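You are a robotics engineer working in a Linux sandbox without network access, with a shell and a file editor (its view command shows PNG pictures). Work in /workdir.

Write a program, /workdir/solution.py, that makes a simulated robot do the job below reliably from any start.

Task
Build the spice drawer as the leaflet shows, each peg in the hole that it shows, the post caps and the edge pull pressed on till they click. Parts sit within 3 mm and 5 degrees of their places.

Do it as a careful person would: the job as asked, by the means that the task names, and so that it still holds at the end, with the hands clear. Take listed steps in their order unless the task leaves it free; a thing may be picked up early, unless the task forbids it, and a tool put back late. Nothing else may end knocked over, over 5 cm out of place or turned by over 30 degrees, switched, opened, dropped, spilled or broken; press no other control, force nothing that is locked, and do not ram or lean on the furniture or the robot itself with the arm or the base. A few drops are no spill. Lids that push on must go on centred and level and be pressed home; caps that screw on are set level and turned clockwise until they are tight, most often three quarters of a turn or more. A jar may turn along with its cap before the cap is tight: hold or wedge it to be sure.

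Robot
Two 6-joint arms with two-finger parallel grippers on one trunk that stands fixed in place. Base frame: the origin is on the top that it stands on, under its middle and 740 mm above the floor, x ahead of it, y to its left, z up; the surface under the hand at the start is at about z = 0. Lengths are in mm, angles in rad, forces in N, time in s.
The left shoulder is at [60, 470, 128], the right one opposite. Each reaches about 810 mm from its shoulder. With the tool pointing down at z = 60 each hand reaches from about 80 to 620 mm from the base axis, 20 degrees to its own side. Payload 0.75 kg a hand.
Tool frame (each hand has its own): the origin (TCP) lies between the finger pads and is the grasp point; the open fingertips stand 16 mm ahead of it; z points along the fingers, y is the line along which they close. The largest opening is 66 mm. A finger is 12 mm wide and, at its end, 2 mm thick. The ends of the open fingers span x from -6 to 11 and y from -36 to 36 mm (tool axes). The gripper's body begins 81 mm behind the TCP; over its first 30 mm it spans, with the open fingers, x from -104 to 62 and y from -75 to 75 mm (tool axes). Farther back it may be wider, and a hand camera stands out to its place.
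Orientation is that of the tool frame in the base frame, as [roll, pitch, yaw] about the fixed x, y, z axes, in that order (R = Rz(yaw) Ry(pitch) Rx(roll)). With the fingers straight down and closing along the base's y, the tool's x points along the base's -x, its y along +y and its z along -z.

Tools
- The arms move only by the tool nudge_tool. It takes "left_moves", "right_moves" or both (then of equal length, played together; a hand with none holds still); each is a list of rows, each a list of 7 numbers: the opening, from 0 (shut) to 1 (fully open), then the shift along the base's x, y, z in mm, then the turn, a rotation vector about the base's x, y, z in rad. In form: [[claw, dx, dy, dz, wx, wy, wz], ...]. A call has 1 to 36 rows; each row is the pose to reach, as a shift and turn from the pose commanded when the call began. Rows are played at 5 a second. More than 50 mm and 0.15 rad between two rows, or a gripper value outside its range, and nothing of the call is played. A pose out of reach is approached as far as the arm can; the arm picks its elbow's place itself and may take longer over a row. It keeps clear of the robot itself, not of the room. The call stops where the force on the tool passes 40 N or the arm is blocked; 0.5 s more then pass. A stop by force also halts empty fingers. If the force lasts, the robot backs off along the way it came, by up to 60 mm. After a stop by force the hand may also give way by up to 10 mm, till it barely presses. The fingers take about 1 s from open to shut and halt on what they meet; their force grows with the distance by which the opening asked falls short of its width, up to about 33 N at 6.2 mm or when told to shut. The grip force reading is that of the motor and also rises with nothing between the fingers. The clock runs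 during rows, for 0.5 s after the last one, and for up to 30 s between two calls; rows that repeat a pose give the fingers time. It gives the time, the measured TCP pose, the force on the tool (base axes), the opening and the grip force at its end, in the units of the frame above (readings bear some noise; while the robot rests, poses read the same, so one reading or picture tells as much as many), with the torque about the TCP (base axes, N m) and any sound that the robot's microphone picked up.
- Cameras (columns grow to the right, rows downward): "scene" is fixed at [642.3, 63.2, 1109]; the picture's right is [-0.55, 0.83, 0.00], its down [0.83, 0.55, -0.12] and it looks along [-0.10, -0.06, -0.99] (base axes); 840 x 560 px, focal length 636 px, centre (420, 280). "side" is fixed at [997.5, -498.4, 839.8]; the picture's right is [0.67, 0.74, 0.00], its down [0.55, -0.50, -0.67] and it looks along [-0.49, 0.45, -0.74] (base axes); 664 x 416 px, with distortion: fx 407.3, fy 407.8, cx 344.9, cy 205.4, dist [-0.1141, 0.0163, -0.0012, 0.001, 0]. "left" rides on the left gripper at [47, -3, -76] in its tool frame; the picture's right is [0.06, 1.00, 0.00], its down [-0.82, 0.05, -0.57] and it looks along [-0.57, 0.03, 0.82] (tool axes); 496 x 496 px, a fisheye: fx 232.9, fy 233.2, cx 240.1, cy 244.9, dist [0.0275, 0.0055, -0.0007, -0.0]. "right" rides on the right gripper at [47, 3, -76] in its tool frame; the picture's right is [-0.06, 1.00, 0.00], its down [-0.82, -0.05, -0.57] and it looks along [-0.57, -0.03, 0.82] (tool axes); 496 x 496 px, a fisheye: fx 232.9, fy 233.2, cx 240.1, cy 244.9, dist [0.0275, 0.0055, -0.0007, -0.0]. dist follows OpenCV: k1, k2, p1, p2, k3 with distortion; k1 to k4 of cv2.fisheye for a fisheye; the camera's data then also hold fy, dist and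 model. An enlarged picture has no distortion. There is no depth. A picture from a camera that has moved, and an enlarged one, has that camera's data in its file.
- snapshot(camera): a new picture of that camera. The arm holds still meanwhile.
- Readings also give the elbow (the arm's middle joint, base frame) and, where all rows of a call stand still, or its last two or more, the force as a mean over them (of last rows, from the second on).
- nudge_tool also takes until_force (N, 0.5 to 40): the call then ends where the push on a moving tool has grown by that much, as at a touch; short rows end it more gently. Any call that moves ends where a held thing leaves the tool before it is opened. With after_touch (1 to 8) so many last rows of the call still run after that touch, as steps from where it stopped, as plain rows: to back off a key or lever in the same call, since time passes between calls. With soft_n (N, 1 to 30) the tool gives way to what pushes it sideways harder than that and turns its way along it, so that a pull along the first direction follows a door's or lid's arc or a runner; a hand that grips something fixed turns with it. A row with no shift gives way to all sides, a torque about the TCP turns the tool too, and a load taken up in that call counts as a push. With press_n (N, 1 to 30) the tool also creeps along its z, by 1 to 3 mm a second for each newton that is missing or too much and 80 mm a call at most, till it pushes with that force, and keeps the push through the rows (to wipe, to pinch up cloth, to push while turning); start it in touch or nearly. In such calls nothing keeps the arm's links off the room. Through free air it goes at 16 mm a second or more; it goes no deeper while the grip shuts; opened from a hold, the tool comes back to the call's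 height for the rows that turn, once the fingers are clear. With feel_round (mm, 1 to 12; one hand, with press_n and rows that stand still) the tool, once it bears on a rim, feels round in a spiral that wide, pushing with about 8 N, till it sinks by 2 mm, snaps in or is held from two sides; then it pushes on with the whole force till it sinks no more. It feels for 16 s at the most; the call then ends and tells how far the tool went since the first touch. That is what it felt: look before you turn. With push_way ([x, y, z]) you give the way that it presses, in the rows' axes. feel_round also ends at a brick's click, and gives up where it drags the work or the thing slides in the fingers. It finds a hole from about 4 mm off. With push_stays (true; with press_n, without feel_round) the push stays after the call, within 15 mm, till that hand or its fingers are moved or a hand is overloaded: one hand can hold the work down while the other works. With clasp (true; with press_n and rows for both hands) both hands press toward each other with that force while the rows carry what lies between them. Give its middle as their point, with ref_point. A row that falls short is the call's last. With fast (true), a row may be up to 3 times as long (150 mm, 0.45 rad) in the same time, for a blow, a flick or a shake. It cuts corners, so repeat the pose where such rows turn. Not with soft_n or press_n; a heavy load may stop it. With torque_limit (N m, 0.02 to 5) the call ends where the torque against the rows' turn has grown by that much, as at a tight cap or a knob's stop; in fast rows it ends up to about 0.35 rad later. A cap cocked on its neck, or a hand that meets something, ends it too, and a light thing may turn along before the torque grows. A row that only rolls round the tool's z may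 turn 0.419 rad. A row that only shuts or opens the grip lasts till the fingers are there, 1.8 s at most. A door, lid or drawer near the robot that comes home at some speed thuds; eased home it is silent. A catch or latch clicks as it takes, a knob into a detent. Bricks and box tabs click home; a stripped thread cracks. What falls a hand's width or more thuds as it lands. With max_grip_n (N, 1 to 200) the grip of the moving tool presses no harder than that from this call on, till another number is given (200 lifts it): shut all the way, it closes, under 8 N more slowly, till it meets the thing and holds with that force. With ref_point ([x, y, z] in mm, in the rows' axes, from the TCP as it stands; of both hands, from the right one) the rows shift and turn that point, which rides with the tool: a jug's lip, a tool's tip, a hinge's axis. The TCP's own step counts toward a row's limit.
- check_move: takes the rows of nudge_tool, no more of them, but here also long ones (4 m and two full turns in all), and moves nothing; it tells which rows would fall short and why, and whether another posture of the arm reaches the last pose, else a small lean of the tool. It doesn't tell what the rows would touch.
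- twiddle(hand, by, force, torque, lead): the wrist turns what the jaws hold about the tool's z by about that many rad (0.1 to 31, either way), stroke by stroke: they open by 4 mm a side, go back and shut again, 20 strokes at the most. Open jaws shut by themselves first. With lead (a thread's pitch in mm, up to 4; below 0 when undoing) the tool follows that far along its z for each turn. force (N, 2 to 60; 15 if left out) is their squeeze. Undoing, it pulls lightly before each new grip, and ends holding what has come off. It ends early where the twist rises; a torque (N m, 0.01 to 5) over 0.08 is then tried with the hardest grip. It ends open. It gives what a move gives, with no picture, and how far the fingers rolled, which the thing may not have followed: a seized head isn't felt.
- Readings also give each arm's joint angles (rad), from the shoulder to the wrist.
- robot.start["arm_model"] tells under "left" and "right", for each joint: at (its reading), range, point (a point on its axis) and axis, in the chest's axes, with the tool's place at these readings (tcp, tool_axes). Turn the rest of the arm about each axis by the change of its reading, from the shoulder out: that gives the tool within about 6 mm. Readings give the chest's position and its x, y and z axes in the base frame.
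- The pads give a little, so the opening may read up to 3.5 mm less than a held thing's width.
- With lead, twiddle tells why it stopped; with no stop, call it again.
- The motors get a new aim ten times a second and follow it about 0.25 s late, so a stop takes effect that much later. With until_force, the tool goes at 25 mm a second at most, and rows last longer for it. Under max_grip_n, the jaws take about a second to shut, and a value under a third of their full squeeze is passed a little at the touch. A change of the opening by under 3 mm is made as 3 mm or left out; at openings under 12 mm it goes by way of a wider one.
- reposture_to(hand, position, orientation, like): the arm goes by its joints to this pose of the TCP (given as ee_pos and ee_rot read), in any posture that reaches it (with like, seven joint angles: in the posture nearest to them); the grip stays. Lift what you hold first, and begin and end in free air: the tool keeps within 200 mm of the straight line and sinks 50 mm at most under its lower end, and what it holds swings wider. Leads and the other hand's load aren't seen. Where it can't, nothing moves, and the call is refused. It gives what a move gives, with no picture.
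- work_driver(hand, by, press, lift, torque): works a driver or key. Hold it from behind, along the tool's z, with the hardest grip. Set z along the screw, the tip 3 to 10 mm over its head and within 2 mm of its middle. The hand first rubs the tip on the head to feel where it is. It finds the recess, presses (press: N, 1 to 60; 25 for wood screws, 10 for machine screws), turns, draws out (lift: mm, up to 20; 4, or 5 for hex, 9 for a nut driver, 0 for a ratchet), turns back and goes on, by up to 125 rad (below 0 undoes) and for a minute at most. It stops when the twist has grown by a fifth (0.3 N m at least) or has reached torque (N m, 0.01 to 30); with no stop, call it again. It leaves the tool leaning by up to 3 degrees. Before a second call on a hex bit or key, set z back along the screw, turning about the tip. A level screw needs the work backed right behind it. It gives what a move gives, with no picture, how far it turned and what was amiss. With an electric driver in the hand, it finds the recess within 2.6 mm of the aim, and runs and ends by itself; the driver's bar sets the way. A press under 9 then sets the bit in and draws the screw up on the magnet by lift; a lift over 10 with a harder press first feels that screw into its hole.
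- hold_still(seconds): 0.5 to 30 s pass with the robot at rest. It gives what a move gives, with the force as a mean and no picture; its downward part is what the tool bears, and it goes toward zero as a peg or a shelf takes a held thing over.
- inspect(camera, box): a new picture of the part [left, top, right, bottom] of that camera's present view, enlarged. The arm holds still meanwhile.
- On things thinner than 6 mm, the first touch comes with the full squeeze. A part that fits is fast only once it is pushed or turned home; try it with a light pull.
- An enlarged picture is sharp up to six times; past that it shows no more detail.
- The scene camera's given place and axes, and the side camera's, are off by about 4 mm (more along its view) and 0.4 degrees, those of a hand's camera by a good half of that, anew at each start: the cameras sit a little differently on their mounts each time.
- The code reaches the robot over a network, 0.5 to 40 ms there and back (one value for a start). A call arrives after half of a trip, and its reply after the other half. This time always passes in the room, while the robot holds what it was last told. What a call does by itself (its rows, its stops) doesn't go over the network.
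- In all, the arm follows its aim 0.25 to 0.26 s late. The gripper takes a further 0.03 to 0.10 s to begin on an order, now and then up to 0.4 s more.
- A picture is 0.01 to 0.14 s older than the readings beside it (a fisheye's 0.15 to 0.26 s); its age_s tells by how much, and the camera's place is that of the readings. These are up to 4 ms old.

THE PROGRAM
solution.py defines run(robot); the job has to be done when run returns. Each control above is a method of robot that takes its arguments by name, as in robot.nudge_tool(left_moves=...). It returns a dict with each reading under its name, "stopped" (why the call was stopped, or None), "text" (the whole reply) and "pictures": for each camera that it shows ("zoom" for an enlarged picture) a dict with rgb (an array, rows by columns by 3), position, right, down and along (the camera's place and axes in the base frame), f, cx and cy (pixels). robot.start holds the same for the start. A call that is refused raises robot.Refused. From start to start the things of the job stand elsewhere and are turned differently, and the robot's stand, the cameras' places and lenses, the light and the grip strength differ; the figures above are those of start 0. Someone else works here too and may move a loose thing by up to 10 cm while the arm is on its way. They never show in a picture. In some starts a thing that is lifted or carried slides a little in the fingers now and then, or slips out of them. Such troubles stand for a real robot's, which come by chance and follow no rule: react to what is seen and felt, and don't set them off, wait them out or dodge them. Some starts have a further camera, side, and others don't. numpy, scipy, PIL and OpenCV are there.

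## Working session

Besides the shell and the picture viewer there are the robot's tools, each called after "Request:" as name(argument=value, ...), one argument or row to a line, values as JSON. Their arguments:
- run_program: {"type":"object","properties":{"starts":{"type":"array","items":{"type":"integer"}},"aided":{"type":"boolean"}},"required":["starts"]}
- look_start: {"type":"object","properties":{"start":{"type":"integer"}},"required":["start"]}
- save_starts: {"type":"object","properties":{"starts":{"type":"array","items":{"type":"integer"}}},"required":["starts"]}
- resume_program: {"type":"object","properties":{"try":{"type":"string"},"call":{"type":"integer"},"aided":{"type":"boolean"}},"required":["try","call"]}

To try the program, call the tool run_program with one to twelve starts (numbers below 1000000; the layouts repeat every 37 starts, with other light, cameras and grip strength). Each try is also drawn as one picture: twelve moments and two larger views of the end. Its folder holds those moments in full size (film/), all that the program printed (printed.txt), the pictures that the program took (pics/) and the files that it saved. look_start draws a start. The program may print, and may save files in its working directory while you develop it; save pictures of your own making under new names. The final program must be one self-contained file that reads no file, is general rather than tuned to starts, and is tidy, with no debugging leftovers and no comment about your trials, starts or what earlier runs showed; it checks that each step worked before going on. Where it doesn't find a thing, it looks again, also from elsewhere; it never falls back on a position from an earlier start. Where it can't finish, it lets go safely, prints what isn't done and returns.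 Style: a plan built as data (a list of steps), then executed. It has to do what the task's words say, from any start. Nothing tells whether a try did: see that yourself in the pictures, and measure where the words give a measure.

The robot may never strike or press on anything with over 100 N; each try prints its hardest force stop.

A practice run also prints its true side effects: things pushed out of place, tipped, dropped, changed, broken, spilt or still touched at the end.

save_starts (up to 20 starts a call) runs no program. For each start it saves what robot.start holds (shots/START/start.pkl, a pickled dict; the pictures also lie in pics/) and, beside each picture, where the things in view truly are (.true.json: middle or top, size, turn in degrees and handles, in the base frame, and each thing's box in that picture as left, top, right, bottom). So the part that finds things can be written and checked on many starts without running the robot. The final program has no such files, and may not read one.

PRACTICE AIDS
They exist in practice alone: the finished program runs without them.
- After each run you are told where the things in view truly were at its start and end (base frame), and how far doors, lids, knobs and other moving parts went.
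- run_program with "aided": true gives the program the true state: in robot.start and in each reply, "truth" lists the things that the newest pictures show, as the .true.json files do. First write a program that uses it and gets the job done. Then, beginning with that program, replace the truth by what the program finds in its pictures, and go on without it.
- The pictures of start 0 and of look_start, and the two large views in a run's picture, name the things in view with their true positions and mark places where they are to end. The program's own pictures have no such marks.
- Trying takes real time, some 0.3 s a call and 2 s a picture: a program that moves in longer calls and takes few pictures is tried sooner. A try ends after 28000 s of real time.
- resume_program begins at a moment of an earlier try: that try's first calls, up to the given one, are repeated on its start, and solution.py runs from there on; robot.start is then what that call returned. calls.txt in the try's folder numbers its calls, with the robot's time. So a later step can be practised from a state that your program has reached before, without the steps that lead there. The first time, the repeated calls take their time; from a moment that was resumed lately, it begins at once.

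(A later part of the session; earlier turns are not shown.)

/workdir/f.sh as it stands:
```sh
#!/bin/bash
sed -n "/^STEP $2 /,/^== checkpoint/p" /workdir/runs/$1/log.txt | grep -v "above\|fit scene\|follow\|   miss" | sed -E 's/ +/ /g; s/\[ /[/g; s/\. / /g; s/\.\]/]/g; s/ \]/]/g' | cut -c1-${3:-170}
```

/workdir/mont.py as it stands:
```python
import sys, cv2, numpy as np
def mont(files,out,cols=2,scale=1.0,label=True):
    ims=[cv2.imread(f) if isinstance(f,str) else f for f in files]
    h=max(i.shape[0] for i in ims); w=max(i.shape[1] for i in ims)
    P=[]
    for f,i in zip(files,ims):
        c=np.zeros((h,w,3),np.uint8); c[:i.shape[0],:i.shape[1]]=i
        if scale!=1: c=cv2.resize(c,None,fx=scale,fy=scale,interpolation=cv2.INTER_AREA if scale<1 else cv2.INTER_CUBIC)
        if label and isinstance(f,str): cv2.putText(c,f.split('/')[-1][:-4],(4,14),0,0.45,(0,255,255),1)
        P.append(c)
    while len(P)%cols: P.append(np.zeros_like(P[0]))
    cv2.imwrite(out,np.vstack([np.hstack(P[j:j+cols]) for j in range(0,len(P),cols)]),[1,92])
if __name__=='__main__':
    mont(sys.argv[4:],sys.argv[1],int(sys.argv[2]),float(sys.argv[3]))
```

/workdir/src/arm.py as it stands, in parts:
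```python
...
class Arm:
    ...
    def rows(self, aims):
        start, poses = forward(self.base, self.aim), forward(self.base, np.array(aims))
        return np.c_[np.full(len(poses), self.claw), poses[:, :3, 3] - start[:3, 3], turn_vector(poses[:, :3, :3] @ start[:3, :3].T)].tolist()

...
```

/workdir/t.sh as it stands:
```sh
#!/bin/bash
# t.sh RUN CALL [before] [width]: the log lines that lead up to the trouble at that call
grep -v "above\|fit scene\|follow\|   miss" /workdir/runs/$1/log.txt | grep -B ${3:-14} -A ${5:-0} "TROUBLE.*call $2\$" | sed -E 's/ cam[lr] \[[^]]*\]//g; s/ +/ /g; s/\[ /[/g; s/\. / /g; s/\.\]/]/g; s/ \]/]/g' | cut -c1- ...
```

```bash
cd /workdir && ./t.sh 040_start53 1255 50 200 40
```

```text
 seat long divider 0.85/527 [-1.2 0.5 -0.3 0.9 -0 -0]
== checkpoint 15 call 1152 robot time 1617.9 real 2076 cpu 301
STEP 15 the short divider at (-35, -64) on the drawer bottom
 route 2.5 [615.7 -315.3 9] [('r', array([-18.1, 0 , 53]), 'h0 p0.65 r0')]
 #250 hand r drawer 0.77/197 short 0.74/292 [0.1 -0.5 0 -0.5 -0 -0.1] err[-9 -5.3 0]
 #251 hand r drawer 0.87/131 short 0.76/420 [-0.2 0.5 0.1 0.5 -0 -0.1] err[-9.2 -5.4 0.1]
 closed r 4.8 off [0.9 0.5 1.2 0.3 0.1 0.1] F 32.5
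 watch 4.8 [-124.7 71.2 166.3] y [-1 0.1 -0]
 #252 hand r l drawer 0.65/162 short 0.69/636 [0.9 -0.3 1.3 -0.8 0.7 -0.4] err[-6.9 -3.4 -1.2]
 look [1.3 -0.3 107.8] tilt [-0.8 0.6 -0.1] F [-0.2 -0.1 1.1] call 1174
 lined [3 0.4 72.2] tilt [0.2 -2 -0.2] F [3.2 1.7 -0.7] call 1176
 #253 hand r l drawer 0.73/218 short 0.81/452 [0.2 -0.2 0.4 -0.4 -0.6 -0.2] err[-6.9 -2.5 -0.1]
 look [3.5 1.2 72.7] tilt [0.3 -2.1 0.1] F [3.2 1.7 -0.7] call 1180
 lined [2.3 -0.5 73.1] tilt [-0.1 -1.7 0.1] F [3.3 1.5 -0.5] call 1182
 felt [2.2 -0.9 65.6] tilt [0 -6.4 0.1] F [3.8 2.5 -0.7] call 1183
 #254 hand r l drawer 0.67/183 short 0.83/536 [-0.7 -0 0.2 -0.8 0.1 -0.2] err[-7 -3.7 0.6]
 look [1.8 -1.4 66.1] tilt [-0.4 -6.3 0.1] F [3.8 2.5 -0.7] call 1187
 lined [-1.7 0.8 73.6] tilt [0 -5 0.2] F [-1.6 -1.6 -0.8] call 1190
 #255 hand r l drawer 0.70/274 short 0.76/561 [-1 -0.1 -0.7 -0.8 -0.2 -0.1] err[-7.1 -2.5 -0.4]
 look [-1.5 1 72.8] tilt [0.1 -4.9 0.2] F [-1.6 -1.6 -0.8] call 1194
 lined [-3.3 -0.2 73.6] tilt [-0.2 -4.7 -0.2] F [-1.6 -1.1 -0.9] call 1196
 felt [-2.6 0.1 64] tilt [0.1 -0.3 0.1] F [-2.7 -1.6 -1.2] call 1197
 #256 hand r l drawer 0.69/204 ribbed 0.23/470 short 0.77/564 [0.7 -0 0.7 -1.2 0.2 -0.1] err[-8 -2 0.1]
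 look [-2.1 0.5 64.2] tilt [-0.4 -0.1 -0.1] F [-2.7 -1.6 -1.2] call 1201
 #257 hand r l drawer 0.63/552 short 0.76/483 [1.7 -0.3 -0.6 -0.5 -0.6 -0.1] err[-6.2 1.5 -0.1] post 0.29/296
 look [2.2 -0.1 59.6] tilt [1.1 0.6 -0] F [-2.3 -2.2 -0.4] call 1206
 lined [0.3 -1.2 55.9] tilt [0.2 -1.5 0] F [3.3 1.5 0] call 1208
 #258 hand r l drawer 0.57/559 short 0.81/443 [-1.7 -0.1 1 -0.4 0.3 -0.2] err[-7.4 -1.2 1.5] post 0.28/310
 look [-1.6 -0.7 57.1] tilt [0.1 -1.3 -0.1] F [3.3 1.5 0] call 1212
 lined [0.5 0.2 56.6] tilt [0 -1.9 0.1] F [3.5 1.7 -0.2] call 1214
 felt [2 0.1 48.9] tilt [-0.2 -6.4 -0.1] F [1.5 1 -0.1] call 1215
 #259 hand r l drawer 0.48/374 short 0.83/438 [0.2 -0.2 0.1 -0.7 -0.2 -0.3] err[-7 -1.1 0.9] post 0.35/518
 look [1.6 -0.5 47.7] tilt [-0.4 -7 0.1] F [1.5 1 -0.1] call 1219
 lined [-0.6 0.2 54.9] tilt [0.1 -4.9 -0.2] F [-1.7 -1.7 -0.5] call 1222
 #260 hand r l drawer 0.67/391 short 0.76/547 [-0.2 0 0.2 -1 -0.3 0] err[-8.4 -1 2.1]
 look [0 0.8 56.7] tilt [-0.3 -5.2 -0.3] F [-1.7 -1.7 -0.5] call 1226
 lined [-0.8 0.9 57.8] tilt [-0.1 -5 0] F [-2.5 -1.8 0.5] call 1228
 lined [-0.6 0.6 55.3] tilt [-0.1 -4.8 0.2] F [-3.2 -0.1 0] call 1230
 lined [-0.9 -0.4 56.2] tilt [-0 -4.7 -0.1] F [-2.2 -0.7 -0.8] call 1232
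 felt [-1.7 0.2 47.4] tilt [0.1 -0.6 0.1] F [-2.9 -1.1 -0.2] call 1233
 #261 hand r l drawer 0.69/389 short 0.72/509 [0.8 -0.1 -2.4 -1.1 -1.5 0] err[-7.1 0.7 -0.6]
 look [0.4 -0.6 45.7] tilt [0.2 -1.3 0.3] F [-2.9 -1.1 -0.2] call 1237
 #262 hand r l drawer 0.60/533 short 0.80/386 [4.5 0.3 0.1 -1.1 -0.3 0.2] err[-6.7 4.6 -0.1] post 0.28/521
 look [4.9 -1 42.5] tilt [0.1 -0.4 0.2] F [-3.2 -0.9 -0.8] call 1242
 lower [4.9 -0.1 27.2] tilt [-0.3 -0.7 0.3] F [0.5 3 4.1] call 1243
 lower [4.7 -0.9 19.9] tilt [-0.3 -1 0] F [-2.7 -1.6 11.3] call 1244
 #263 hand r l drawer 0.62/556 short 0.81/259 [-7.7 0 -5.5 0.5 0.9 0] err[-3.3 -4 -4.9] post 0.32/509
 look [-3.4 -3.5 15.5] tilt [0.9 -0.6 -0.1] F [-2.7 -1.6 11.3] call 1248
 #264 hand r l drawer 0.56/508 short 0.65/534 [-0.8 -5 13.3 1.6 -0.7 0] err[-2.4 -1.7 -6.7] post 0.37/279
 seat short divider 0.65/534 [-0.8 -5 13.3 1.6 -0.7 0]
TROUBLE the short divider didn't stay in its place call 1255
 stance [0 0 0 0 0 0] 12.2 room -0.0 as is 12.2
TROUBLE there is no way to get a short divider to its place call 1296
 stance [0 0 0 0 0 0] 12.1 room -0.0 as is 12.1
TROUBLE there is no way to get a short divider to its place call 1333
 stance [0 0 0 0 0 0] 9.3 room -0.0 as is 9.3
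TROUBLE there is no way to get a short divider to its place call 1370
 stance [0 0 0 0 0 0] 11.2 room -0.0 as is 11.2
TROUBLE there is no way to get a short divider to its place call 1407
 stance [0 0 0 0 0 0] 9.8 room -0.0 as is 9.8
TROUBLE there is no way to get a short divider to its place call 1444
Traceback (most recent call last):
 File "solution.py", line 2717, in run
 insist(cell,advance,steps)
 ~~~~~~^^^^^^^^^^^^^^^^^^^^
 File "solution.py", line 2581, in insist
 return action(cell, *more)
 File "solution.py", line 2595, in advance
 step.do(cell)
 ~~~~~~~^^^^^^
 File "solution.py", line 2077, in do
 fit_part(cell, fetch(cell, self, [part for part in parts if cell.on_board(part)] or parts), self)
 ~~~~~^^^^^^^^^^^^^^^^^^^^^^^^^^^^^^^^^^^^^^^^^^^^^^^^^^^^^^^^^^^^^^^^^^^^^^
 File "solution.py", line 1979, in fetch
 raise NoWay(f"there is no way to get a {step.kind.name} to its place")
<run_path>.NoWay: there is no way to get a short divider to its place
```

```bash
cd /workdir && sed -n 850,920p runs/040_start55/log.txt | cut -c1-220; ./f.sh 040_start55 0 200
```

```text
== checkpoint 20 call 1547 robot time 2297.3 real 2998 cpu 461
STEP 20 the cap at (-108, 128) on the drawer bottom
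  #290 fit scene 0.76/2834 [459.  -58.   22.    0.    0.   -4.7]
  follow drawer bottom 0.76 [0.4 0.1 0.  0.  0.  0.2] from home [-20.8 -13.3   0.    0.    0.   -2.9]
  #291 fit scene 0.83/1102 [513.6 274.6  19.    0.   -0.   -0.2]
  follow tray 0.83 [ 0. -0. -0. -0. -0.  0.] 
 route 4.4 [553.2 193.6  27.1] [('l', array([ 0. ,  1.3, 11.7]), 'h-90 p0.52 r0')]
  #292 hand l drawer 0.82/156 cap 0.79/219 [ 0.6 -0.6  0.  -0.7 -0.  -0. ] caml [-1.2 -1.5 -0.7 -0.2  0.1  0.2]
  #293 hand l drawer 0.69/132 cap 0.14/213 [ 0.1  1.2 -0.   0.   0.   0. ] caml [-0.   0.2  0.2  0.  -0.   0. ]
TROUBLE the cap isn't where it was call 1556
  #294 fit scene 0.77/2830 [459.  -57.9  22.    0.    0.   -4.7]
  follow drawer bottom 0.77 [-0.   0.1  0.   0.   0.   0. ] from home [-20.8 -13.2   0.    0.    0.   -2.9]
  #295 fit scene 0.81/1523 [ 525.4 -335.9    9.     0.     0.    -0.4]
  follow rack 0.81 [ 0.  0.  0. -0.  0. -0.] 
  #296 fit scene 0.85/976 [513.6 274.6  19.    0.   -0.   -0.2]
  follow tray 0.85 [-0.  0. -0. -0. -0.  0.] 
  #297 above back 0.91/311 [-0.  -0.3  0.  -0.1 -0.   0.1] err[ 2.6 -0.2 -0. ] ribbed 0.89/222 [-0.5 -0.7  0.  -0.1 -0.  -0.3] err[ 0.2 -0.6  0. ] plain 0.98/212 [-0.  -0.4  0.  -0.1 -0.  -0.1] err[3.4 0.1 0. ] long 0.86
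  #298 above edge 0.74/647 [ 0.  0.  0. -0.  0. -0.] cap 0.01/257 [-0.   0.1  0.  -0.  -0.  -0. ]
  #299 fit scene 0.52/115 [ 535.8  288.5   33.2   20.2 -114.7 -109.6]
  #300 fit scene 0.52/141 [539.  280.8  33.4  83.8  23.3  16. ]
  #301 fit scene 0.85/156 [537.6 282.9  22.9 174.1  34.8  -2.5]
  #302 fit scene 0.85/151 [537.6 283.3  27.   -1.4   1.2  22.2]
  #303 fit scene 0.77/2830 [459.  -57.9  22.    0.    0.   -4.7]
  follow drawer bottom 0.77 [ 0. -0.  0.  0.  0.  0.] from home [-20.8 -13.2   0.    0.    0.   -2.9]
  stance [ 10.1  13.5  -0.   -0.   -0.  -12.1] 3.4 room 10.0 as is 6.3
  pinch left 0.3 [  0. 148. -10.] [ 0.8 -4.7 -8.8]
  pinch right 0.3 [ -30. -148.  -10.] [ 0.   3.  -9.6]
  #304 hand l drawer 0.73/243 caml [-1.6 -0.9  0.4  0.  -0.   0.1]
  #305 hand r drawer 0.62/237 camr [ 0.7  1.6  1.   0.8  0.3 -0.3]
  tips [array([  0. , 143.3, -11.1]), array([ -29.2, -145. ,  -10.9])] [array([-1.4,  4.2,  1.2]), array([-2.7, -4.7, -0.5])] [array([0., 0., 0.]), array([0., 0., 0.])]
  tips [array([  0. , 143.4, -11.5]), array([ -29. , -145. ,  -10.9])] [array([-2.9,  8.2, -0.2]), array([-3.3, -9.5,  1.7])] [array([0., 0., 0.]), array([0., 0., 0.])]
  tips [array([ -1. , 143.9, -14.5]), array([ -28.8, -144.9,  -11.1])] [array([-0.7, 13.4,  0.7]), array([ -5.4, -13. ,   2.9])] [array([0., 0., 0.]), array([0., 0., 0.])]
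  tips [array([ -4.8, 141. , -14.4]), array([ -24. , -148.9,  -12.4])] [array([-3.4, 13.3, -0.5]), array([ 4.1, -8.8, -2.5])] [array([0., 0., 0.]), array([0., 0., 0.])]
  slid 0.2 [ 0.  -2.7  0.  -0.  -0.   2. ]
  tips [array([ -4.4, 136.9, -13.6]), array([ -17.3, -154.5,  -12.4])] [array([-2.3, 10.7,  0.1]), array([  4.7, -13.6,  -1.1])] [array([ 1.1, -0.4,  0. ]), array([-0.8,  0.6,  0. ])]
  slid 0.5 [ 3.6 -7.2  0.  -0.   0.   3.2]
  tips [array([  1.7, 146.9, -13.6]), array([ -35.9, -144.1,  -12.7])] [array([-3.3, 13. ,  0.9]), array([ -0.1, -13. ,   0.1])] [array([1.5, 0.4, 0. ]), array([-2.4,  2.3,  0. ])]
  slid 0.8 [-2.5  1.8  0.  -0.  -0.  -1.6]
  tips [array([ -0.6, 144.1, -13.4]), array([ -31.3, -148.6,  -12.8])] [array([-3. , 12.5,  0.3]), array([ -2.8, -15.1,   1.4])] [array([1.2, 0.4, 0. ]), array([-1.2,  1.9,  0. ])]
  slid 1 [-1.4 -1.6  0.  -0.   0.  -0.2]
  believed [-1.4 -1.6 -0.   0.  -0.  -0.2]
  #306 fit scene 0.43/3222 [459.6 -42.9  22.    0.    0.  -12.4]
  #307 fit scene 0.76/3158 [454.3 -41.8  22.    0.    0.  -11.5]
  #308 fit scene 0.77/3012 [454.3 -41.8  22.    0.    0.  -11.5]
  #309 fit scene 0.76/3298 [454.3 -41.8  22.    0.    0.  -11.5]
  #310 fit scene 0.76/3141 [454.4 -41.8  22.    0.    0.  -11.5]
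  follow drawer bottom 0.77 [-14.7   0.3   0.   -0.    0.    5.5] from home [-25.9   2.7   0.   -0.    0.   -9.7]
  #311 fit scene 0.80/1523 [ 525.4 -335.9    9.    -0.     0.    -0.4]
  follow rack 0.80 [ 0. -0.  0. -0.  0. -0.] 
  #312 fit scene 0.85/976 [513.6 274.6  19.   -0.   -0.   -0.2]
  follow tray 0.85 [-0.  0. -0. -0. -0.  0.] 
  #313 above back 0.90/339 [-0.2 -0.2  0.  -0.1 -0.   0.1] err[ 1.8 -0.6 -0. ] ribbed 0.86/254 [ 0.4 -0.7 -0.  -0.1  0.  -0.3] err[ 1.7 -0.5 -0. ] plain 0.97/230 [ 0.  -0.5  0.  -0.  -0.  -0.1] err[2.9 0.1 0. ] long 0.91
  #314 above edge 0.74/641 [ 0.  -0.1 -0.  -0.   0.   0. ]
  #315 above cap 0.63/260 [-0.1  0.2  0.  -0.  -0.  -0. ]
  seen [-16.1  -1.2   0.   -0.    0.    5.3]
  stance [0. 0. 0. 0. 0. 0.] 2.1 room 6.5 as is 2.1
TROUBLE there is no way to get a cap to its place call 1605
  #316 fit scene 0.77/3097 [454.4 -41.8  22.    0.    0.  -11.5]
  follow drawer bottom 0.77 [ 0. -0.  0. -0.  0.  0.] from home [-25.9   2.7   0.    0.    0.   -9.7]
  #317 fit scene 0.80/1523 [ 525.4 -335.9    9.    -0.     0.    -0.3]
  follow rack 0.80 [-0.  0.  0. -0.  0.  0.] 
  #318 fit scene 0.84/981 [513.6 274.6  19.   -0.   -0.   -0.2]
  follow tray 0.84 [ 0.  0. -0. -0. -0.  0.] 
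  #319 above back 0.91/339 [-0.1 -0.3  0.  -0.1 -0.   0.1] err[ 1.8 -0.7  0. ] ribbed 0.86/252 [ 0.4 -0.7 -0.  -0.1  0.  -0.3] err[ 1.7 -0.5 -0. ] plain 0.97/229 [ 0.  -0.5  0.  -0.  -0.  -0.1] err[2.9 0.1 0. ] long 0.91
  #320 above edge 0.76/641 [-0. -0.  0. -0.  0. -0.]
  #321 above cap 0.63/260 [ 0.  0. -0. -0. -0. -0.]
  #322 fit scene 0.77/3097 [454.4 -41.8  22.    0.    0.  -11.5]
  follow drawer bottom 0.77 [-0.  0.  0. -0.  0.  0.] from home [-25.9   2.7   0.   -0.    0.   -9.7]
  stance [0. 0. 0. 0. 0. 0.] 2.3 room 6.6 as is 2.3
TROUBLE there is no way to get a cap to its place call 1616
  #323 fit scene 0.77/3097 [454.4 -41.8  22.    0.    0.  -11.5]
STEP 0 the caps laid out
 route 4.6 [553.9 355.4 27.1] [('l', array([0 , 3.5, 10.7]), 'h-90 p0.92 r0')]
 #36 hand l drawer 0.82/292 cap 0.72/200 [1 -1.7 0.1 -1.5 0 0.5] caml [-1.9 -1 0 0.2 0 0.2]
 #37 hand l drawer 0.77/212 cap 0.77/258 [0.1 -0.6 0.2 0.3 -0 0.1] caml [0.3 0.4 0 0 -0.1 0]
 closed l 27.7 off [-0.4 0.7 -1.8 0 0.1 0] F 32.3
 route 4.9 [451.6 0.9 30.1] [('r', array([-0 , -2.1, 11.5]), 'h90 p0.65 r0')]
 #39 hand r drawer 0.86/440 cap 0.85/203 [-2.1 1.1 -0 0.5 0 -0] camr [0.1 -1 -0.6 -0.3 -0 -0.1]
 #40 hand r drawer 0.86/372 cap 0.89/208 [-0 0.2 0 0.4 0 -0] camr [0.2 0.3 -0.1 -0 -0 -0]
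 closed r 27.5 off [0.4 0.4 -0.6 0 0.1 0] F 31.7
 route 4.6 [553.7 301.5 27.1] [('l', array([0 , 3.5, 10.7]), 'h-90 p0.92 r0')]
 #42 hand l drawer 0.75/324 cap 0.71/201 [0.8 -1.2 0.1 -1.5 0 0.2] caml [-2.2 -1.2 0.2 0.2 0 0.2]
 #43 hand l drawer 0.76/259 cap 0.66/216 [0.1 -0.2 0.1 -0.7 0 0.5] caml [0.2 0.2 -0.3 0 0 0]
 closed l 27.5 off [-1.1 0.5 -1.5 -0.2 0.2 0.2] F 31.3
 route 4.7 [451.6 0.9 30.1] [('r', array([-0 , -3.5, 10.7]), 'h90 p0.92 r0')]
 #45 hand r drawer 0.83/476 cap 0.81/194 [0.4 1.3 0 0.7 0 -0.6] camr [1 -1 -0.3 -0.3 0.1 -0.2]
 #46 hand r drawer 0.85/467 cap 0.72/215 [0 1 0 0.1 -0 0.5] camr [-0.8 0.2 0.3 -0.1 0 0.1]
 closed r 27.5 off [0.1 0.1 -0.4 -0 -0 -0.2] F 32.2
== checkpoint 01 call 138 robot time 236.1 real 214 cpu 40
```

```bash
cd /workdir && cat see.py crop.py; ./py see.py 040_start53 261 262 263 264
```

```text
import sys,cv2
from dev import sheet
run=sys.argv[1]; ns=[int(a) for a in sys.argv[2:]]
import glob
d=glob.glob('/workdir/runs/%s'%run)[0]
ims=[cv2.imread('%s/seen/%03d.jpg'%(d,n)) for n in ns]
sheet(ims,cols=1 if len(ims)<3 else 2,labels=ns)
im=cv2.imread('/workdir/v/a.jpg')
if im.shape[1]>1700: cv2.imwrite('/workdir/v/a.jpg',cv2.resize(im,None,fx=1700/im.shape[1],fy=1700/im.shape[1],interpolation=cv2.INTER_AREA))
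"""crop.py RUN 'x y z' half n1 n2 ... : crops round a point of the drawer frame, from all views of the dumps"""
import sys
from rp import *
from dev import sheet
run=sys.argv[1]; P=np.array([float(a) for a in sys.argv[2].split()]); half=float(sys.argv[3]); ims=[]; lab=[]
for n in sys.argv[4:]:
    cell,pairs,free,used,off=case(run,int(n))
    for pair in pairs:
        best=None
        for v in pair:
            X=apply(inv(cell.eye(v.camera)),apply(cell.board.T,P)); uv=v.project(X)
            if X[2]>10 and v.inside(uv,8): best=v,uv,half*v.f/norm(X)
        if best:
            v,uv,r=best; k=170/r
            M=np.array([[k,0,170-k*uv[0]],[0,k,170-k*uv[1]]])
            ims.append(cv2.warpAffine((255*(v.rgb[...,::-1]/255.)**.7).astype(np.uint8),M,(340,340),flags=cv2.INTER_CUBIC)); lab.append(n+v.camera[0])
sheet(ims,cols=5,labels=lab)
```

View /workdir/v/a.jpg

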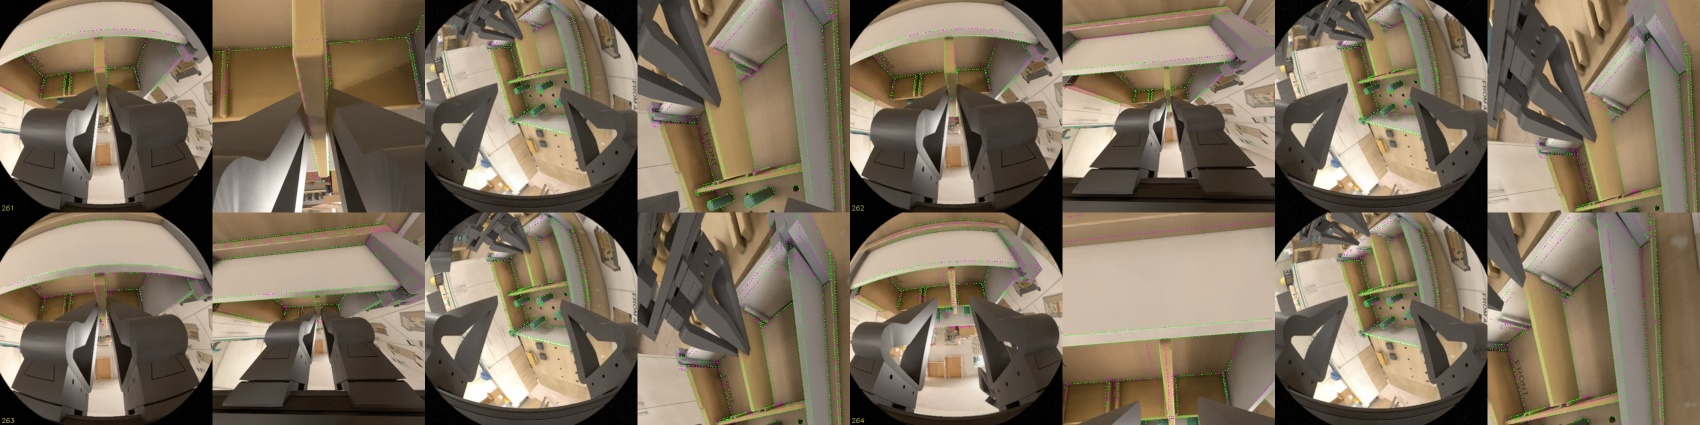

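```bash
cd /workdir && cat > big.py <<'EOF'
import sys,cv2,numpy as np
run=sys.argv[1]; k=[int(c) for c in sys.argv[2].split(',')]; rows=[]
for n in sys.argv[3:]:
    im=cv2.imread('/workdir/runs/%s/seen/%03d.jpg'%(run,int(n))); h=im.shape[0]
    for i in k:
        c=im[:,i*h:(i+1)*h]
        if c.shape[1]==h: c=cv2.resize(c,(560,560),interpolation=cv2.INTER_CUBIC); cv2.putText(c,n,(5,20),0,.6,(0,255,255),2); rows.append(c)
while len(rows)%3: rows.append(0*rows[0])
cv2.imwrite('/workdir/v/a.jpg',np.vstack([np.hstack(rows[i:i+3]) for i in range(0,len(rows),3)]),[1,90])
EOF
./py big.py 040_start53 3 252 256 257 259 262 264
```

```text
(no output)
```

View /workdir/v/a.jpg

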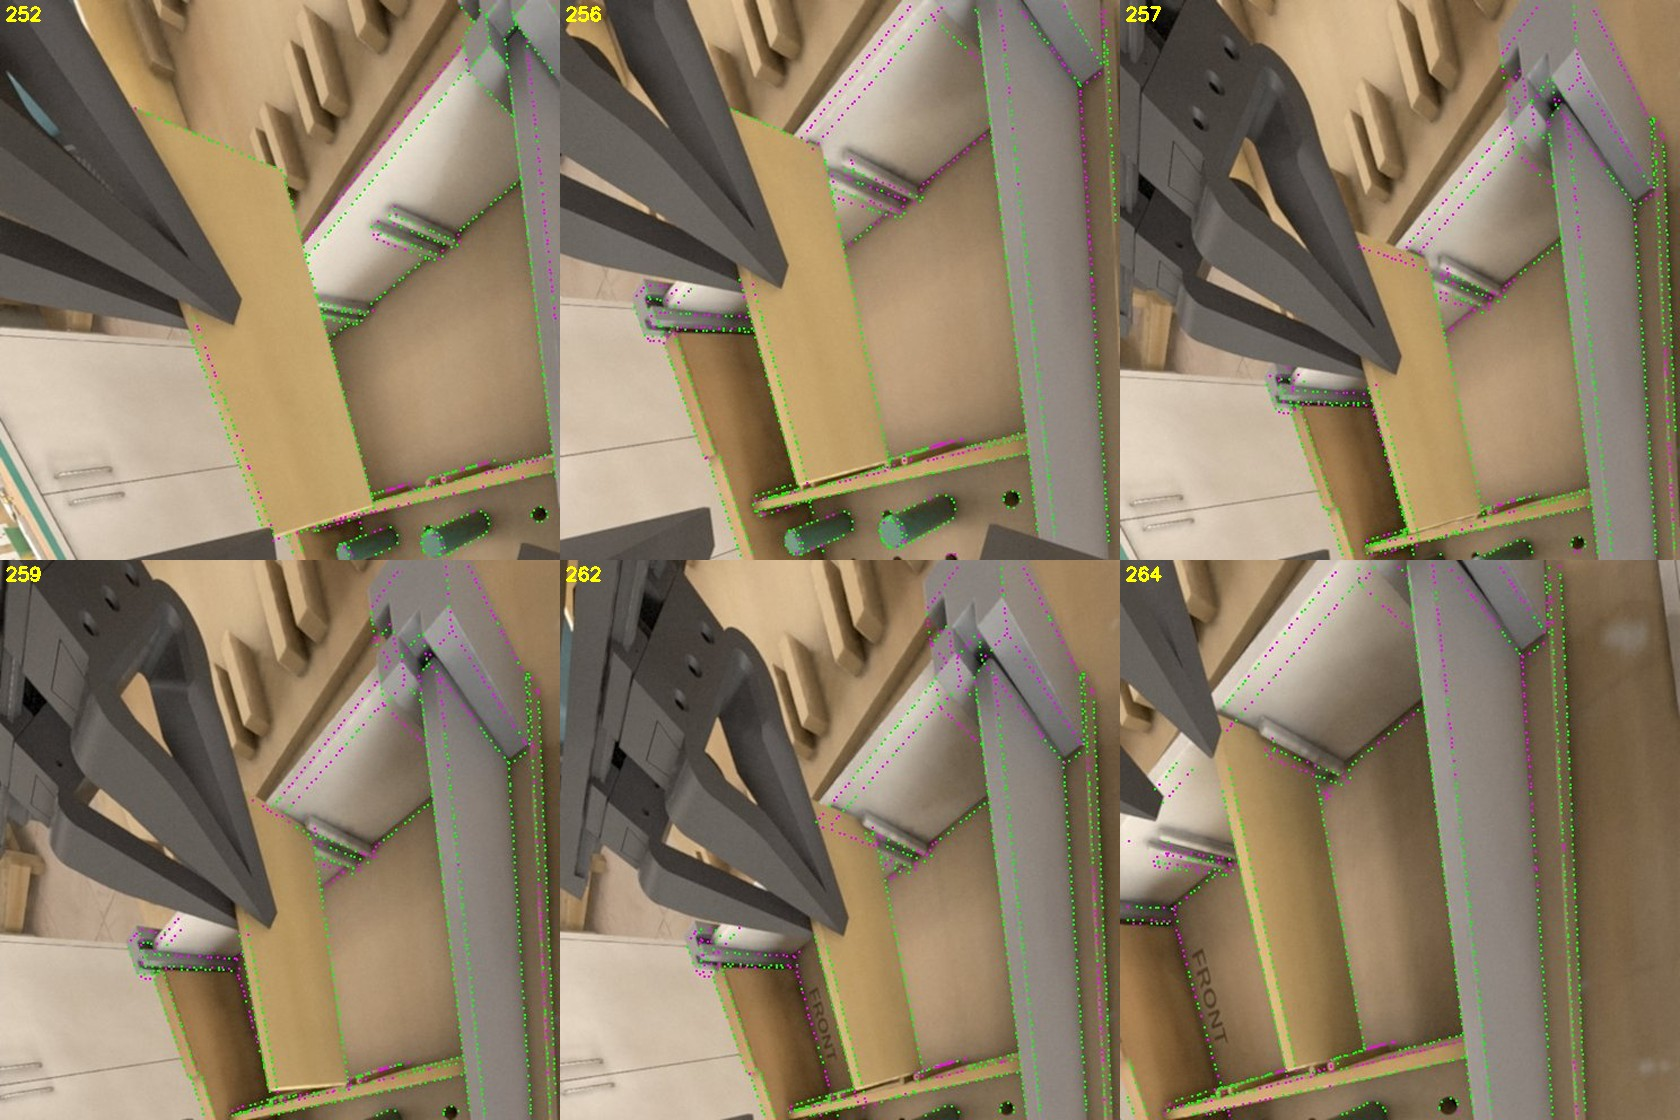

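```bash
cd /workdir && cat rp.py py dev.py sub.py pk.py; ./f.sh 040_start55 12 200
```

```text
"""offline replay of from_hand dumps"""
import os,sys,glob,hashlib,pickle,json
os.environ['DEVLOG']='/tmp/devlog.txt'; os.environ['DEVPIC']='/tmp/seen'
for _f in 'geo cam shapes fit find kinds plan arm cell survey carry work main devhooks'.split():
    exec(compile(open(f'/workdir/src/{_f}.py').read(),f'/workdir/src/{_f}.py','exec'))
np.set_printoptions(precision=1, suppress=True, linewidth=200)
def pic_index(run):
    f=run+'/index.pkl'
    if not os.path.exists(f):
        pickle.dump({hashlib.md5(np.ascontiguousarray(cv2.imread(p)[...,::-1]).tobytes()).hexdigest():p for p in glob.glob(run+'/pics/*.png')},open(f,'wb'))
    return pickle.load(open(f,'rb'))
def case(run,n):
    run=glob.glob('/workdir/runs/%s*'%run)[0] if not os.path.isdir(run) else run
    cell,d=restore(None,'%s/seen/%03d.pkl'%(run,n)); ix=pic_index(run); views=[]
    for v in d['views']:
        w=View.__new__(View); w.camera=d.get('hand'); w.__dict__.update(v); w.rgb=np.ascontiguousarray(cv2.imread(ix[v['rgb']])[...,::-1]); views.append(w)
    T=cell.things
    cell.last_views=views
    return cell,list(zip(views[::2],views[1::2])),{T[i]:s for i,s in d['free'].items()},[T[i] for i in d['used']],globals().get(d.get('offsets'))
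def cases(run): return sorted(int(os.path.basename(p)[:3]) for p in glob.glob('/workdir/runs/%s*/seen/*.pkl'%run))
def residuals(sight,body,view,reach=4):
    """edge points (body frame), outward-signed misses in mm, ok mask"""
    P,D=sight.outline(body,view,3); X,uv,n=sight.normals(body,view,P,D); pl,st=sight.steps(view,uv,n,reach)
    G=np.stack([((view.project(X+0.05*e)-uv)*n).sum(1)/0.05 for e in np.eye(3)],1)@sight.in_camera(body,view)[:3,:3]
    return P,D,G,pl,st
#!/bin/bash
cd /workdir; PYTHONPATH=/workdir:$PYTHONPATH exec python3 "$@"
import os, json, pickle, glob, sys
for _f in ['geo','cam','shapes','fit','find','kinds','plan']:
    if os.path.exists(f'/workdir/src/{_f}.py'): exec(compile(open(f'/workdir/src/{_f}.py').read(),f'/workdir/src/{_f}.py','exec'))
from mont import mont
np.set_printoptions(precision=2, suppress=True, linewidth=170)
def loadpic(f):
    p=json.load(open(f[:-4]+'.json')); p['rgb']=cv2.imread(f)[...,::-1].copy(); return p
def bgr(x): return np.ascontiguousarray(x[...,::-1])
def grid_plan(view,cam,frame,x0,x1,y0,y1,z,res,step=10):
    xs=np.arange(x0,x1,res); ys=np.arange(y0,y1,res)
    im=bgr(plan_view(view,cam,frame,xs,ys,z)[0])
    for x in np.arange(np.ceil(x0/step)*step,x1,step):
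        r=int(round((x-x0)/res)); im[r,::4]=(255,255,0); cv2.putText(im,'%d'%x,(0,r),0,.35,(0,0,255),1)
    for y in np.arange(np.ceil(y0/step)*step,y1,step):
        c=int(round((y-y0)/res)); im[::4,c]=(255,255,0); cv2.putText(im,'%d'%y,(c,10),0,.35,(0,0,255),1)
    return im
def overlay(sight,view,scale=1,dots=True):
    im=bgr(view.rgb)
    if scale!=1: im=cv2.resize(im,None,fx=scale,fy=scale,interpolation=cv2.INTER_CUBIC)
    for b in sight.bodies:
        if not b.used: continue
        P,D=sight.outline(b,view,5/scale)
        if not len(P): continue
        _,uv,n=sight.normals(b,view,P,D); pl,st=sight.steps(view,uv,n,3)
        ok=((st>FAINT*1.5)&(np.abs(pl)<1.3)).any(1)
        for p,o in zip(uv,ok):
            q=np.round((p+.5)*scale-.5).astype(int)
            if 0<=q[0]<im.shape[1] and 0<=q[1]<im.shape[0]: im[q[1],q[0]:q[0]+2]=im[q[1]:q[1]+2,q[0]][:1]=(0,255,0) if o else (255,0,255)
    return im
def mkview(d):
    v=View.__new__(View); v.__dict__.update(d); v.cache={}; return v
def load(run=None):
    run=run or sorted(glob.glob('/workdir/runs/*/data.pkl'))[-1][:-9]
    if not os.path.isdir(run): run=glob.glob(f'/workdir/runs/{run}_*')[0]
    S=pickle.load(open(run+'/data.pkl','rb'))
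    for s in S:
        if 'view' in s: s['view']=mkview(s['view'])
    return S
def sheet(ims,out='v/a.jpg',cols=3,labels=None):
    h=max(i.shape[0] for i in ims); w=max(i.shape[1] for i in ims); rows=-(-len(ims)//cols)
    M=np.zeros((rows*h,cols*w,3),np.uint8)
    for k,i in enumerate(ims):
        r,c=divmod(k,cols); M[r*h:r*h+i.shape[0],c*w:c*w+i.shape[1]]=i
        if labels: cv2.putText(M,str(labels[k]),(c*w+3,r*h+i.shape[0]-6),0,.5,(0,255,255),1)
    cv2.imwrite('/workdir/'+out,M,[1,88])
def bright(im,g=.6): return (255*(im/255.)**g).astype(np.uint8)
def fit_params(make,p0,sights,iters=3,sig=1.0,reach=4):
    """make(p)->Shape; sights: list of (Sight, body). Coordinate-free Gauss-Newton over shape params by score sampling."""
    p=np.array(p0,float)
    def score(p,ref=False):
        sh=make(*p); tot=0
        for S,b in sights:
            b.shape=sh
            if ref: S.refine((reach,2))
            for v in S.views:
                P,D=S.outline(b,v,2.0)
                if len(P):
                    pl,st=S.steps(v,*S.normals(b,v,P,D)[1:],3)
                    tot+=(np.clip(st/.1,0,1)*np.exp(-(pl/1.2)**2)).max(1).mean()
        return tot
    for it in range(iters):
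        score(p,True)
        for k in range(len(p)):
            ds=np.arange(-10,11)*sig/10/(1+it); sc=[score(p+np.eye(len(p))[k]*d) for d in ds]
            p[k]+=ds[np.argmax(np.convolve(sc,[.25,.5,.25],'same'))]
        print(p,score(p,True))
    return p
def truth(s):
    D=[]
    for f in glob.glob(f'/workdir/shots/{s}/pics/*.true.json'):
        for t in json.load(open(f))['things']:
            if not any(t['name']==u['name'] and t['centre']==u['centre'] for u in D): D.append(t)
    return D
SURVEY=[0,1,3,4,8,13,20,21,23,29,35,36]
class Fake:
    """Scene pictures of a survey run; enlargements are cut from its tiles."""
    def __init__(s,start,run='018'):
        d=f'/workdir/runs/{run}_start{start}/pics/'; s.p=loadpic(sorted(glob.glob(d+'*_scene.png'))[-1])
        t=[cv2.imread(f)[...,::-1] for f in sorted(glob.glob(d+'*_zoom.png'))]
        s.big=np.vstack([np.hstack(t[4*i:4*i+4]) for i in range(4)]); s.k=s.big.shape[1]/s.p['rgb'].shape[1]
        s.hands={h:loadpic(sorted(glob.glob(d+f'*_{h}.png'))[-1]) for h in ('left','right')}
    def picture(s,camera,box=None):
        if camera!='scene': return View(s.hands[camera])
        if box is None: return View(s.p)
        l,t,r,b=[int(round(x)) for x in box]; h,w=s.p['rgb'].shape[:2]; z=w/(r-l); m=s.k/z
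        M=np.array([[m,0,l*s.k+.5*m-.5],[0,m,t*s.k+.5*m-.5]])
        src=cv2.GaussianBlur(s.big,(0,0),.4*m) if m>1.2 else s.big
        rgb=cv2.warpAffine(src,M,(w,h),flags=cv2.INTER_CUBIC|cv2.WARP_INVERSE_MAP)
        return View(dict(s.p,rgb=rgb,f=s.p['f']*z,cx=(s.p['cx']-l)*z,cy=(s.p['cy']-t)*z))
def sub(f,a,b,n=1):
    f='/workdir/src/'+f+'.py'; s=open(f).read(); assert a in s,(f,a); open(f,'w').write(s.replace(a,b) if n==0 else s.replace(a,b,n))
def cut(f,a,b,new):
    f='/workdir/src/'+f+'.py'; s=open(f).read(); i=s.index(a); j=s.index(b,i) if b else len(s); open(f,'w').write(s[:i]+new+s[j:])
import re,glob,sys
for f in sorted(glob.glob('runs/%s*/log.txt'%sys.argv[1])):
    s=open(f).read(); out=[]
    for m in re.finditer(r'^STEP (\d+) .*?(?=^STEP|\Z)',s,re.S|re.M):
        t=m.group(0); out.append('%d'%t.count('   felt')+('*' if 'TROUBLE' in t else ''))
    print(f[5:16],' '.join(out))
STEP 12 the oak front panel at (108, 0) on the drawer bottom
 route 9.6 [312.3 -394.4 0.6] [('r', array([-24.4, 0 , 53.8]), 'h0 p0.39 r0'), ('l', array([-28.1, 0 , 7.2]), 'h0 p2.75 r0'), ('r', array([-45.7, -0 , 63.3]), 'h0 p0.79 r1')]
 #188 hand r oak 0.83/462 [0.1 0.6 -0 0.2 0 0.1] err[1.7 -0.4 0.5] camr [0.7 -0.3 -1 0.3 -0.1 -0.3]
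 ribs oak front panel [27.6 -10.9]
 #189 hand r oak 0.84/462 [0.1 0.6 -0.1 0.2 0 0] err[2.1 -0.3 0.5] camr [0.2 0 0.4 0.1 -0.1 -0.3]
 closed r 15.5 off [-0.1 0.7 -0.5 -0.2 0.3 -0.2] F 32.2
 #190 hand l oak 0.82/462 [-0.5 -0.2 -1.1 0.1 -0 -1.4] err[3.2 -2.7 0.2]
 #191 hand l oak 0.83/479 [0.9 -0.6 -0.9 -0.2 0.5 -0.6] err[3.2 -3.9 1.4]
 closed l 15.5 off [1.4 -0.5 -0.3 0.2 0.2 -0.2] F 32.2
 #192 hand r oak 0.70/473 [-1 -2.2 0.7 -0.1 0 1.6] err[0.4 -0.8 1]
 #193 hand r oak 0.69/505 [-2 0.9 -0.3 0.1 0.3 -0] err[3.1 -0.7 -0.1]
 closed r 15.5 off [-0.2 0.5 -0.9 -0 -0 0] F 32.3
 watch 4.0 [-175.4 98 88.7] y [1 -0.1 -0]
 #194 hand r l drawer 0.77/251 oak 0.76/800 [-0.1 -0.2 -0.8 0.2 0.2 -0] err[3.7 -0.3 0.5] camr [1 -0.1 -1.5 -0 0.2 0.1] caml [-1.1 0.1 -0.5 -0.2 0.1 0.1]
 look [0.5 -5.7 125.6] tilt [-0.9 -0.8 -0.7] F [-1.8 -0.7 -0.5] call 918
 lined [2.1 -1.5 83] tilt [-0.4 -1 -0] F [6.2 3.2 -0.8] call 920
 #195 hand r l drawer 0.77/220 oak 0.76/869 [0.4 -0.1 -0.1 0.8 -0.2 -0.1] err[4.5 -0.8 -1.1] camr [0.6 -0.1 0.8 -0 -0.2 -0.2] caml [-0 -0.6 0.1 -0.1 0 -0]
 look [1.8 -2.6 82.3] tilt [-0.8 -0.8 0.2] F [6.2 3.2 -0.8] call 924
 lined [2.5 0.2 82.7] tilt [0.3 -0.8 0.1] F [7.5 2.6 -0.9] call 926
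 felt [4.5 0.5 78.8] tilt [-0.4 -3.5 -0] F [5.4 2.4 0.6] call 927
 lined [3 0.3 83.8] tilt [-0 -1 -0.1] F [7 3.6 -0.8] call 929
 #196 hand r l drawer 0.76/219 oak 0.81/879 [0.2 -0 0.9 0.8 -0.7 -0.2] err[3.8 -1 -0.2] camr [0.1 0.3 0.6 0.2 -0 0] caml [0.3 0 0.1 0 -0.1 -0]
 look [2.2 0.4 84.9] tilt [-0 -0.4 -0.2] F [7 3.6 -0.8] call 933
 lined [3.4 0.1 82.5] tilt [-0.1 -1.2 0.2] F [5.7 3.2 -1.5] call 935
 lined [1.8 -0.8 82.2] tilt [0.1 -0.8 -0.3] F [7.3 3.2 -1.2] call 937
 lined [2.1 0.1 83.9] tilt [-0.1 -1.2 0.1] F [6.2 3.4 -1.7] call 939
 felt [4.3 0.9 78.4] tilt [-0.6 -3.6 -0.2] F [5.5 2.7 0.5] call 940
 lined [2.7 -0.7 82.6] tilt [-0.2 -0.9 0] F [6.9 3.2 -2.6] call 942
 #197 hand r l drawer 0.76/223 oak 0.81/850 [0.2 0 0.5 1.1 -0.9 -0.2] err[4.4 -1.2 -0.5] camr [0.5 0.4 0.9 0.2 -0.1 -0.1] caml [-0.2 -0.1 -0.3 -0 0.1 0]
 look [1.9 -1.4 83.2] tilt [-0.4 -0.2 0.2] F [6.9 3.2 -2.6] call 946
 lined [3.1 -0.5 83.7] tilt [0.3 -0.7 0.1] F [6.9 3.7 -0.5] call 948
 felt [2.8 -0.8 78.7] tilt [-0.5 -3.7 0] F [5 2.8 -0.1] call 949
 lined [2.5 1.9 83.2] tilt [-0.1 -1.3 -0.3] F [5.9 3.4 -1.7] call 951
 #198 hand r l drawer 0.76/220 oak 0.81/843 [0.3 -0 -0.2 0.8 -0.2 -0.2] err[4.6 -1.4 -0.7] camr [0.8 -0.6 -0 -0.2 -0.1 -0.2] caml [0.2 0.1 0.2 0 -0 -0]
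 look [1.9 1.5 83.6] tilt [0.3 -0.8 -0.1] F [5.9 3.4 -1.7] call 955
 lined [2.1 -0.3 82.9] tilt [-0.2 -0.9 0.4] F [6.1 3.4 -1.5] call 957
 lined [2.6 0.5 83.1] tilt [0.1 -1 0] F [6.3 2.9 -1.4] call 959
 felt [2.6 1.2 79.3] tilt [-0.4 -3.5 -0.3] F [2.7 1.7 -1.4] call 960
 lined [1.5 -1.1 82.8] tilt [0 -0.7 -0.1] F [6.5 2.3 -1.2] call 962
 #199 hand r l drawer 0.76/222 oak 0.79/844 [-0.1 0 0.1 1.3 -0.1 -0.2] err[3.5 -0.7 -0.7] camr [-0.6 0.1 0.2 0.1 -0.1 0.1] caml [-0.1 0.3 0.1 0 0 0]
 look [1.7 -0.7 82.9] tilt [-0.3 -0.7 -0.2] F [6.5 2.3 -1.2] call 966
 lined [3.2 -1.9 83.4] tilt [-0.1 -1.4 0.1] F [7.1 3.3 -1.1] call 968
 lined [1.9 0 82.2] tilt [0.1 -0.9 -0.4] F [6.3 2.9 -0.9] call 970
 lined [2.9 -2.3 83.8] tilt [-0 -1.1 0.2] F [6.8 2.5 -1.6] call 972
 felt [1.6 -2.1 73.2] tilt [-0 -2.9 -0] F [6.8 3.5 -1.9] call 973
 #200 hand r l drawer 0.76/221 oak 0.77/861 [0.2 0.1 -4.7 1.2 -1.5 0.1] err[4.2 -1.1 -0.7] camr [-0.9 -0.1 -0.1 -0 0.3 0] caml [0.1 -0.1 0.3 -0 -0 0]
 look [-0.2 -2.2 70.6] tilt [-0.2 -1.4 0.2] F [6.8 3.5 -1.9] call 977
 lined [-4.3 -1.4 83] tilt [-0.2 -2.3 -0.1] F [-4.1 -2.2 -2.8] call 980
 #201 hand r l drawer 0.73/240 oak 0.76/858 [-2.2 -0.2 -1.8 0.9 0 0.2] err[3.9 0 -0.6] camr [-1 0.3 -2.5 -0.3 0.3 0.4] caml [-0.7 -0.1 0.5 0 0.3 0.1]
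 look [-3.8 -1.6 82.7] tilt [-0 -2.1 -0.4] F [-4.1 -2.2 -2.8] call 984
 lined [-2.1 1.1 82.9] tilt [0.1 -2.5 0.2] F [-5.2 -2.2 -2.6] call 986
 lined [-1.7 0.6 83.2] tilt [0.1 -2.6 0] F [-5.8 -2.3 -1.6] call 988
 lined [-1.9 0.8 83.6] tilt [-0 -2.4 0.1] F [-4.5 -2.8 -2.7] call 990
 felt [-2.1 1 73.6] tilt [0.1 -0.2 0.1] F [-5 -2.3 -2.8] call 991
 #202 hand r l drawer 0.72/272 oak 0.76/837 [1.1 -0.2 -1 1.2 -2.9 0.6] err[4.1 -0.6 -1] camr [0.4 -1.3 1.4 -0.1 -0.2 -0.2] caml [0.1 -0.8 0 -0.1 -0.1 0]
 look [-5.6 2.5 63.2] tilt [-0.1 2.9 0.7] F [-5 -2.3 -2.8] call 995
 #203 hand r l drawer 0.70/234 oak 0.74/839 [1.9 0.1 1 1.6 -0 0.5] err[4.5 -1.3 -1.6] camr [1.8 -0.4 2.3 0.1 -0.4 -0.4] caml [0.5 -1.5 0.4 -0.2 -0.1 -0.1]
 look [-3.4 -2.4 66.3] tilt [-0.1 0.4 0] F [6.2 3.5 -1.9] call 1000
 lower [-2.7 -2.4 49.5] tilt [-0.6 0.3 -0.3] F [0.2 0.2 0.7] call 1001
 lower [-2.1 -2.4 31.5] tilt [-0.7 0.3 -0.4] F [1.5 0.7 0.8] call 1002
 lower [-1.4 -2.5 10.6] tilt [-0.6 0 -0.2] F [2.4 0.1 0.2] call 1003
 lower [-1.5 -2.5 1.7] tilt [-0.4 0.1 -0.2] F [1.5 1.1 -0.4] call 1004
 #204 hand r l drawer 0.80/238 oak 0.81/665 [-2.2 -0.2 -0.5 0.2 -0 1.2] err[2.4 0.6 -0.5] camr [-2.7 -0 -1.3 0.2 0.4 0.2] caml [-0.1 2.2 -1.1 0.2 0 0]
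 look [0.7 0.4 -1] tilt [0.6 -0.2 0.1] F [3.6 0.4 1.7] call 1009
 #205 hand r l drawer 0.74/282 oak 0.82/708 [0.2 0.1 -0.3 -0.6 -0 0.1] err[3.1 0.3 -0.3] camr [0.2 -0.2 -0.1 -0 -0 -0] caml [0.1 -0.3 -0.1 -0.1 0.1 -0.1]
 seat oak front panel 0.82/708 [0.2 0.1 -0.3 -0.6 -0 0.1]
== checkpoint 13 call 1018 robot time 1526.3 real 1788 cpu 245
```

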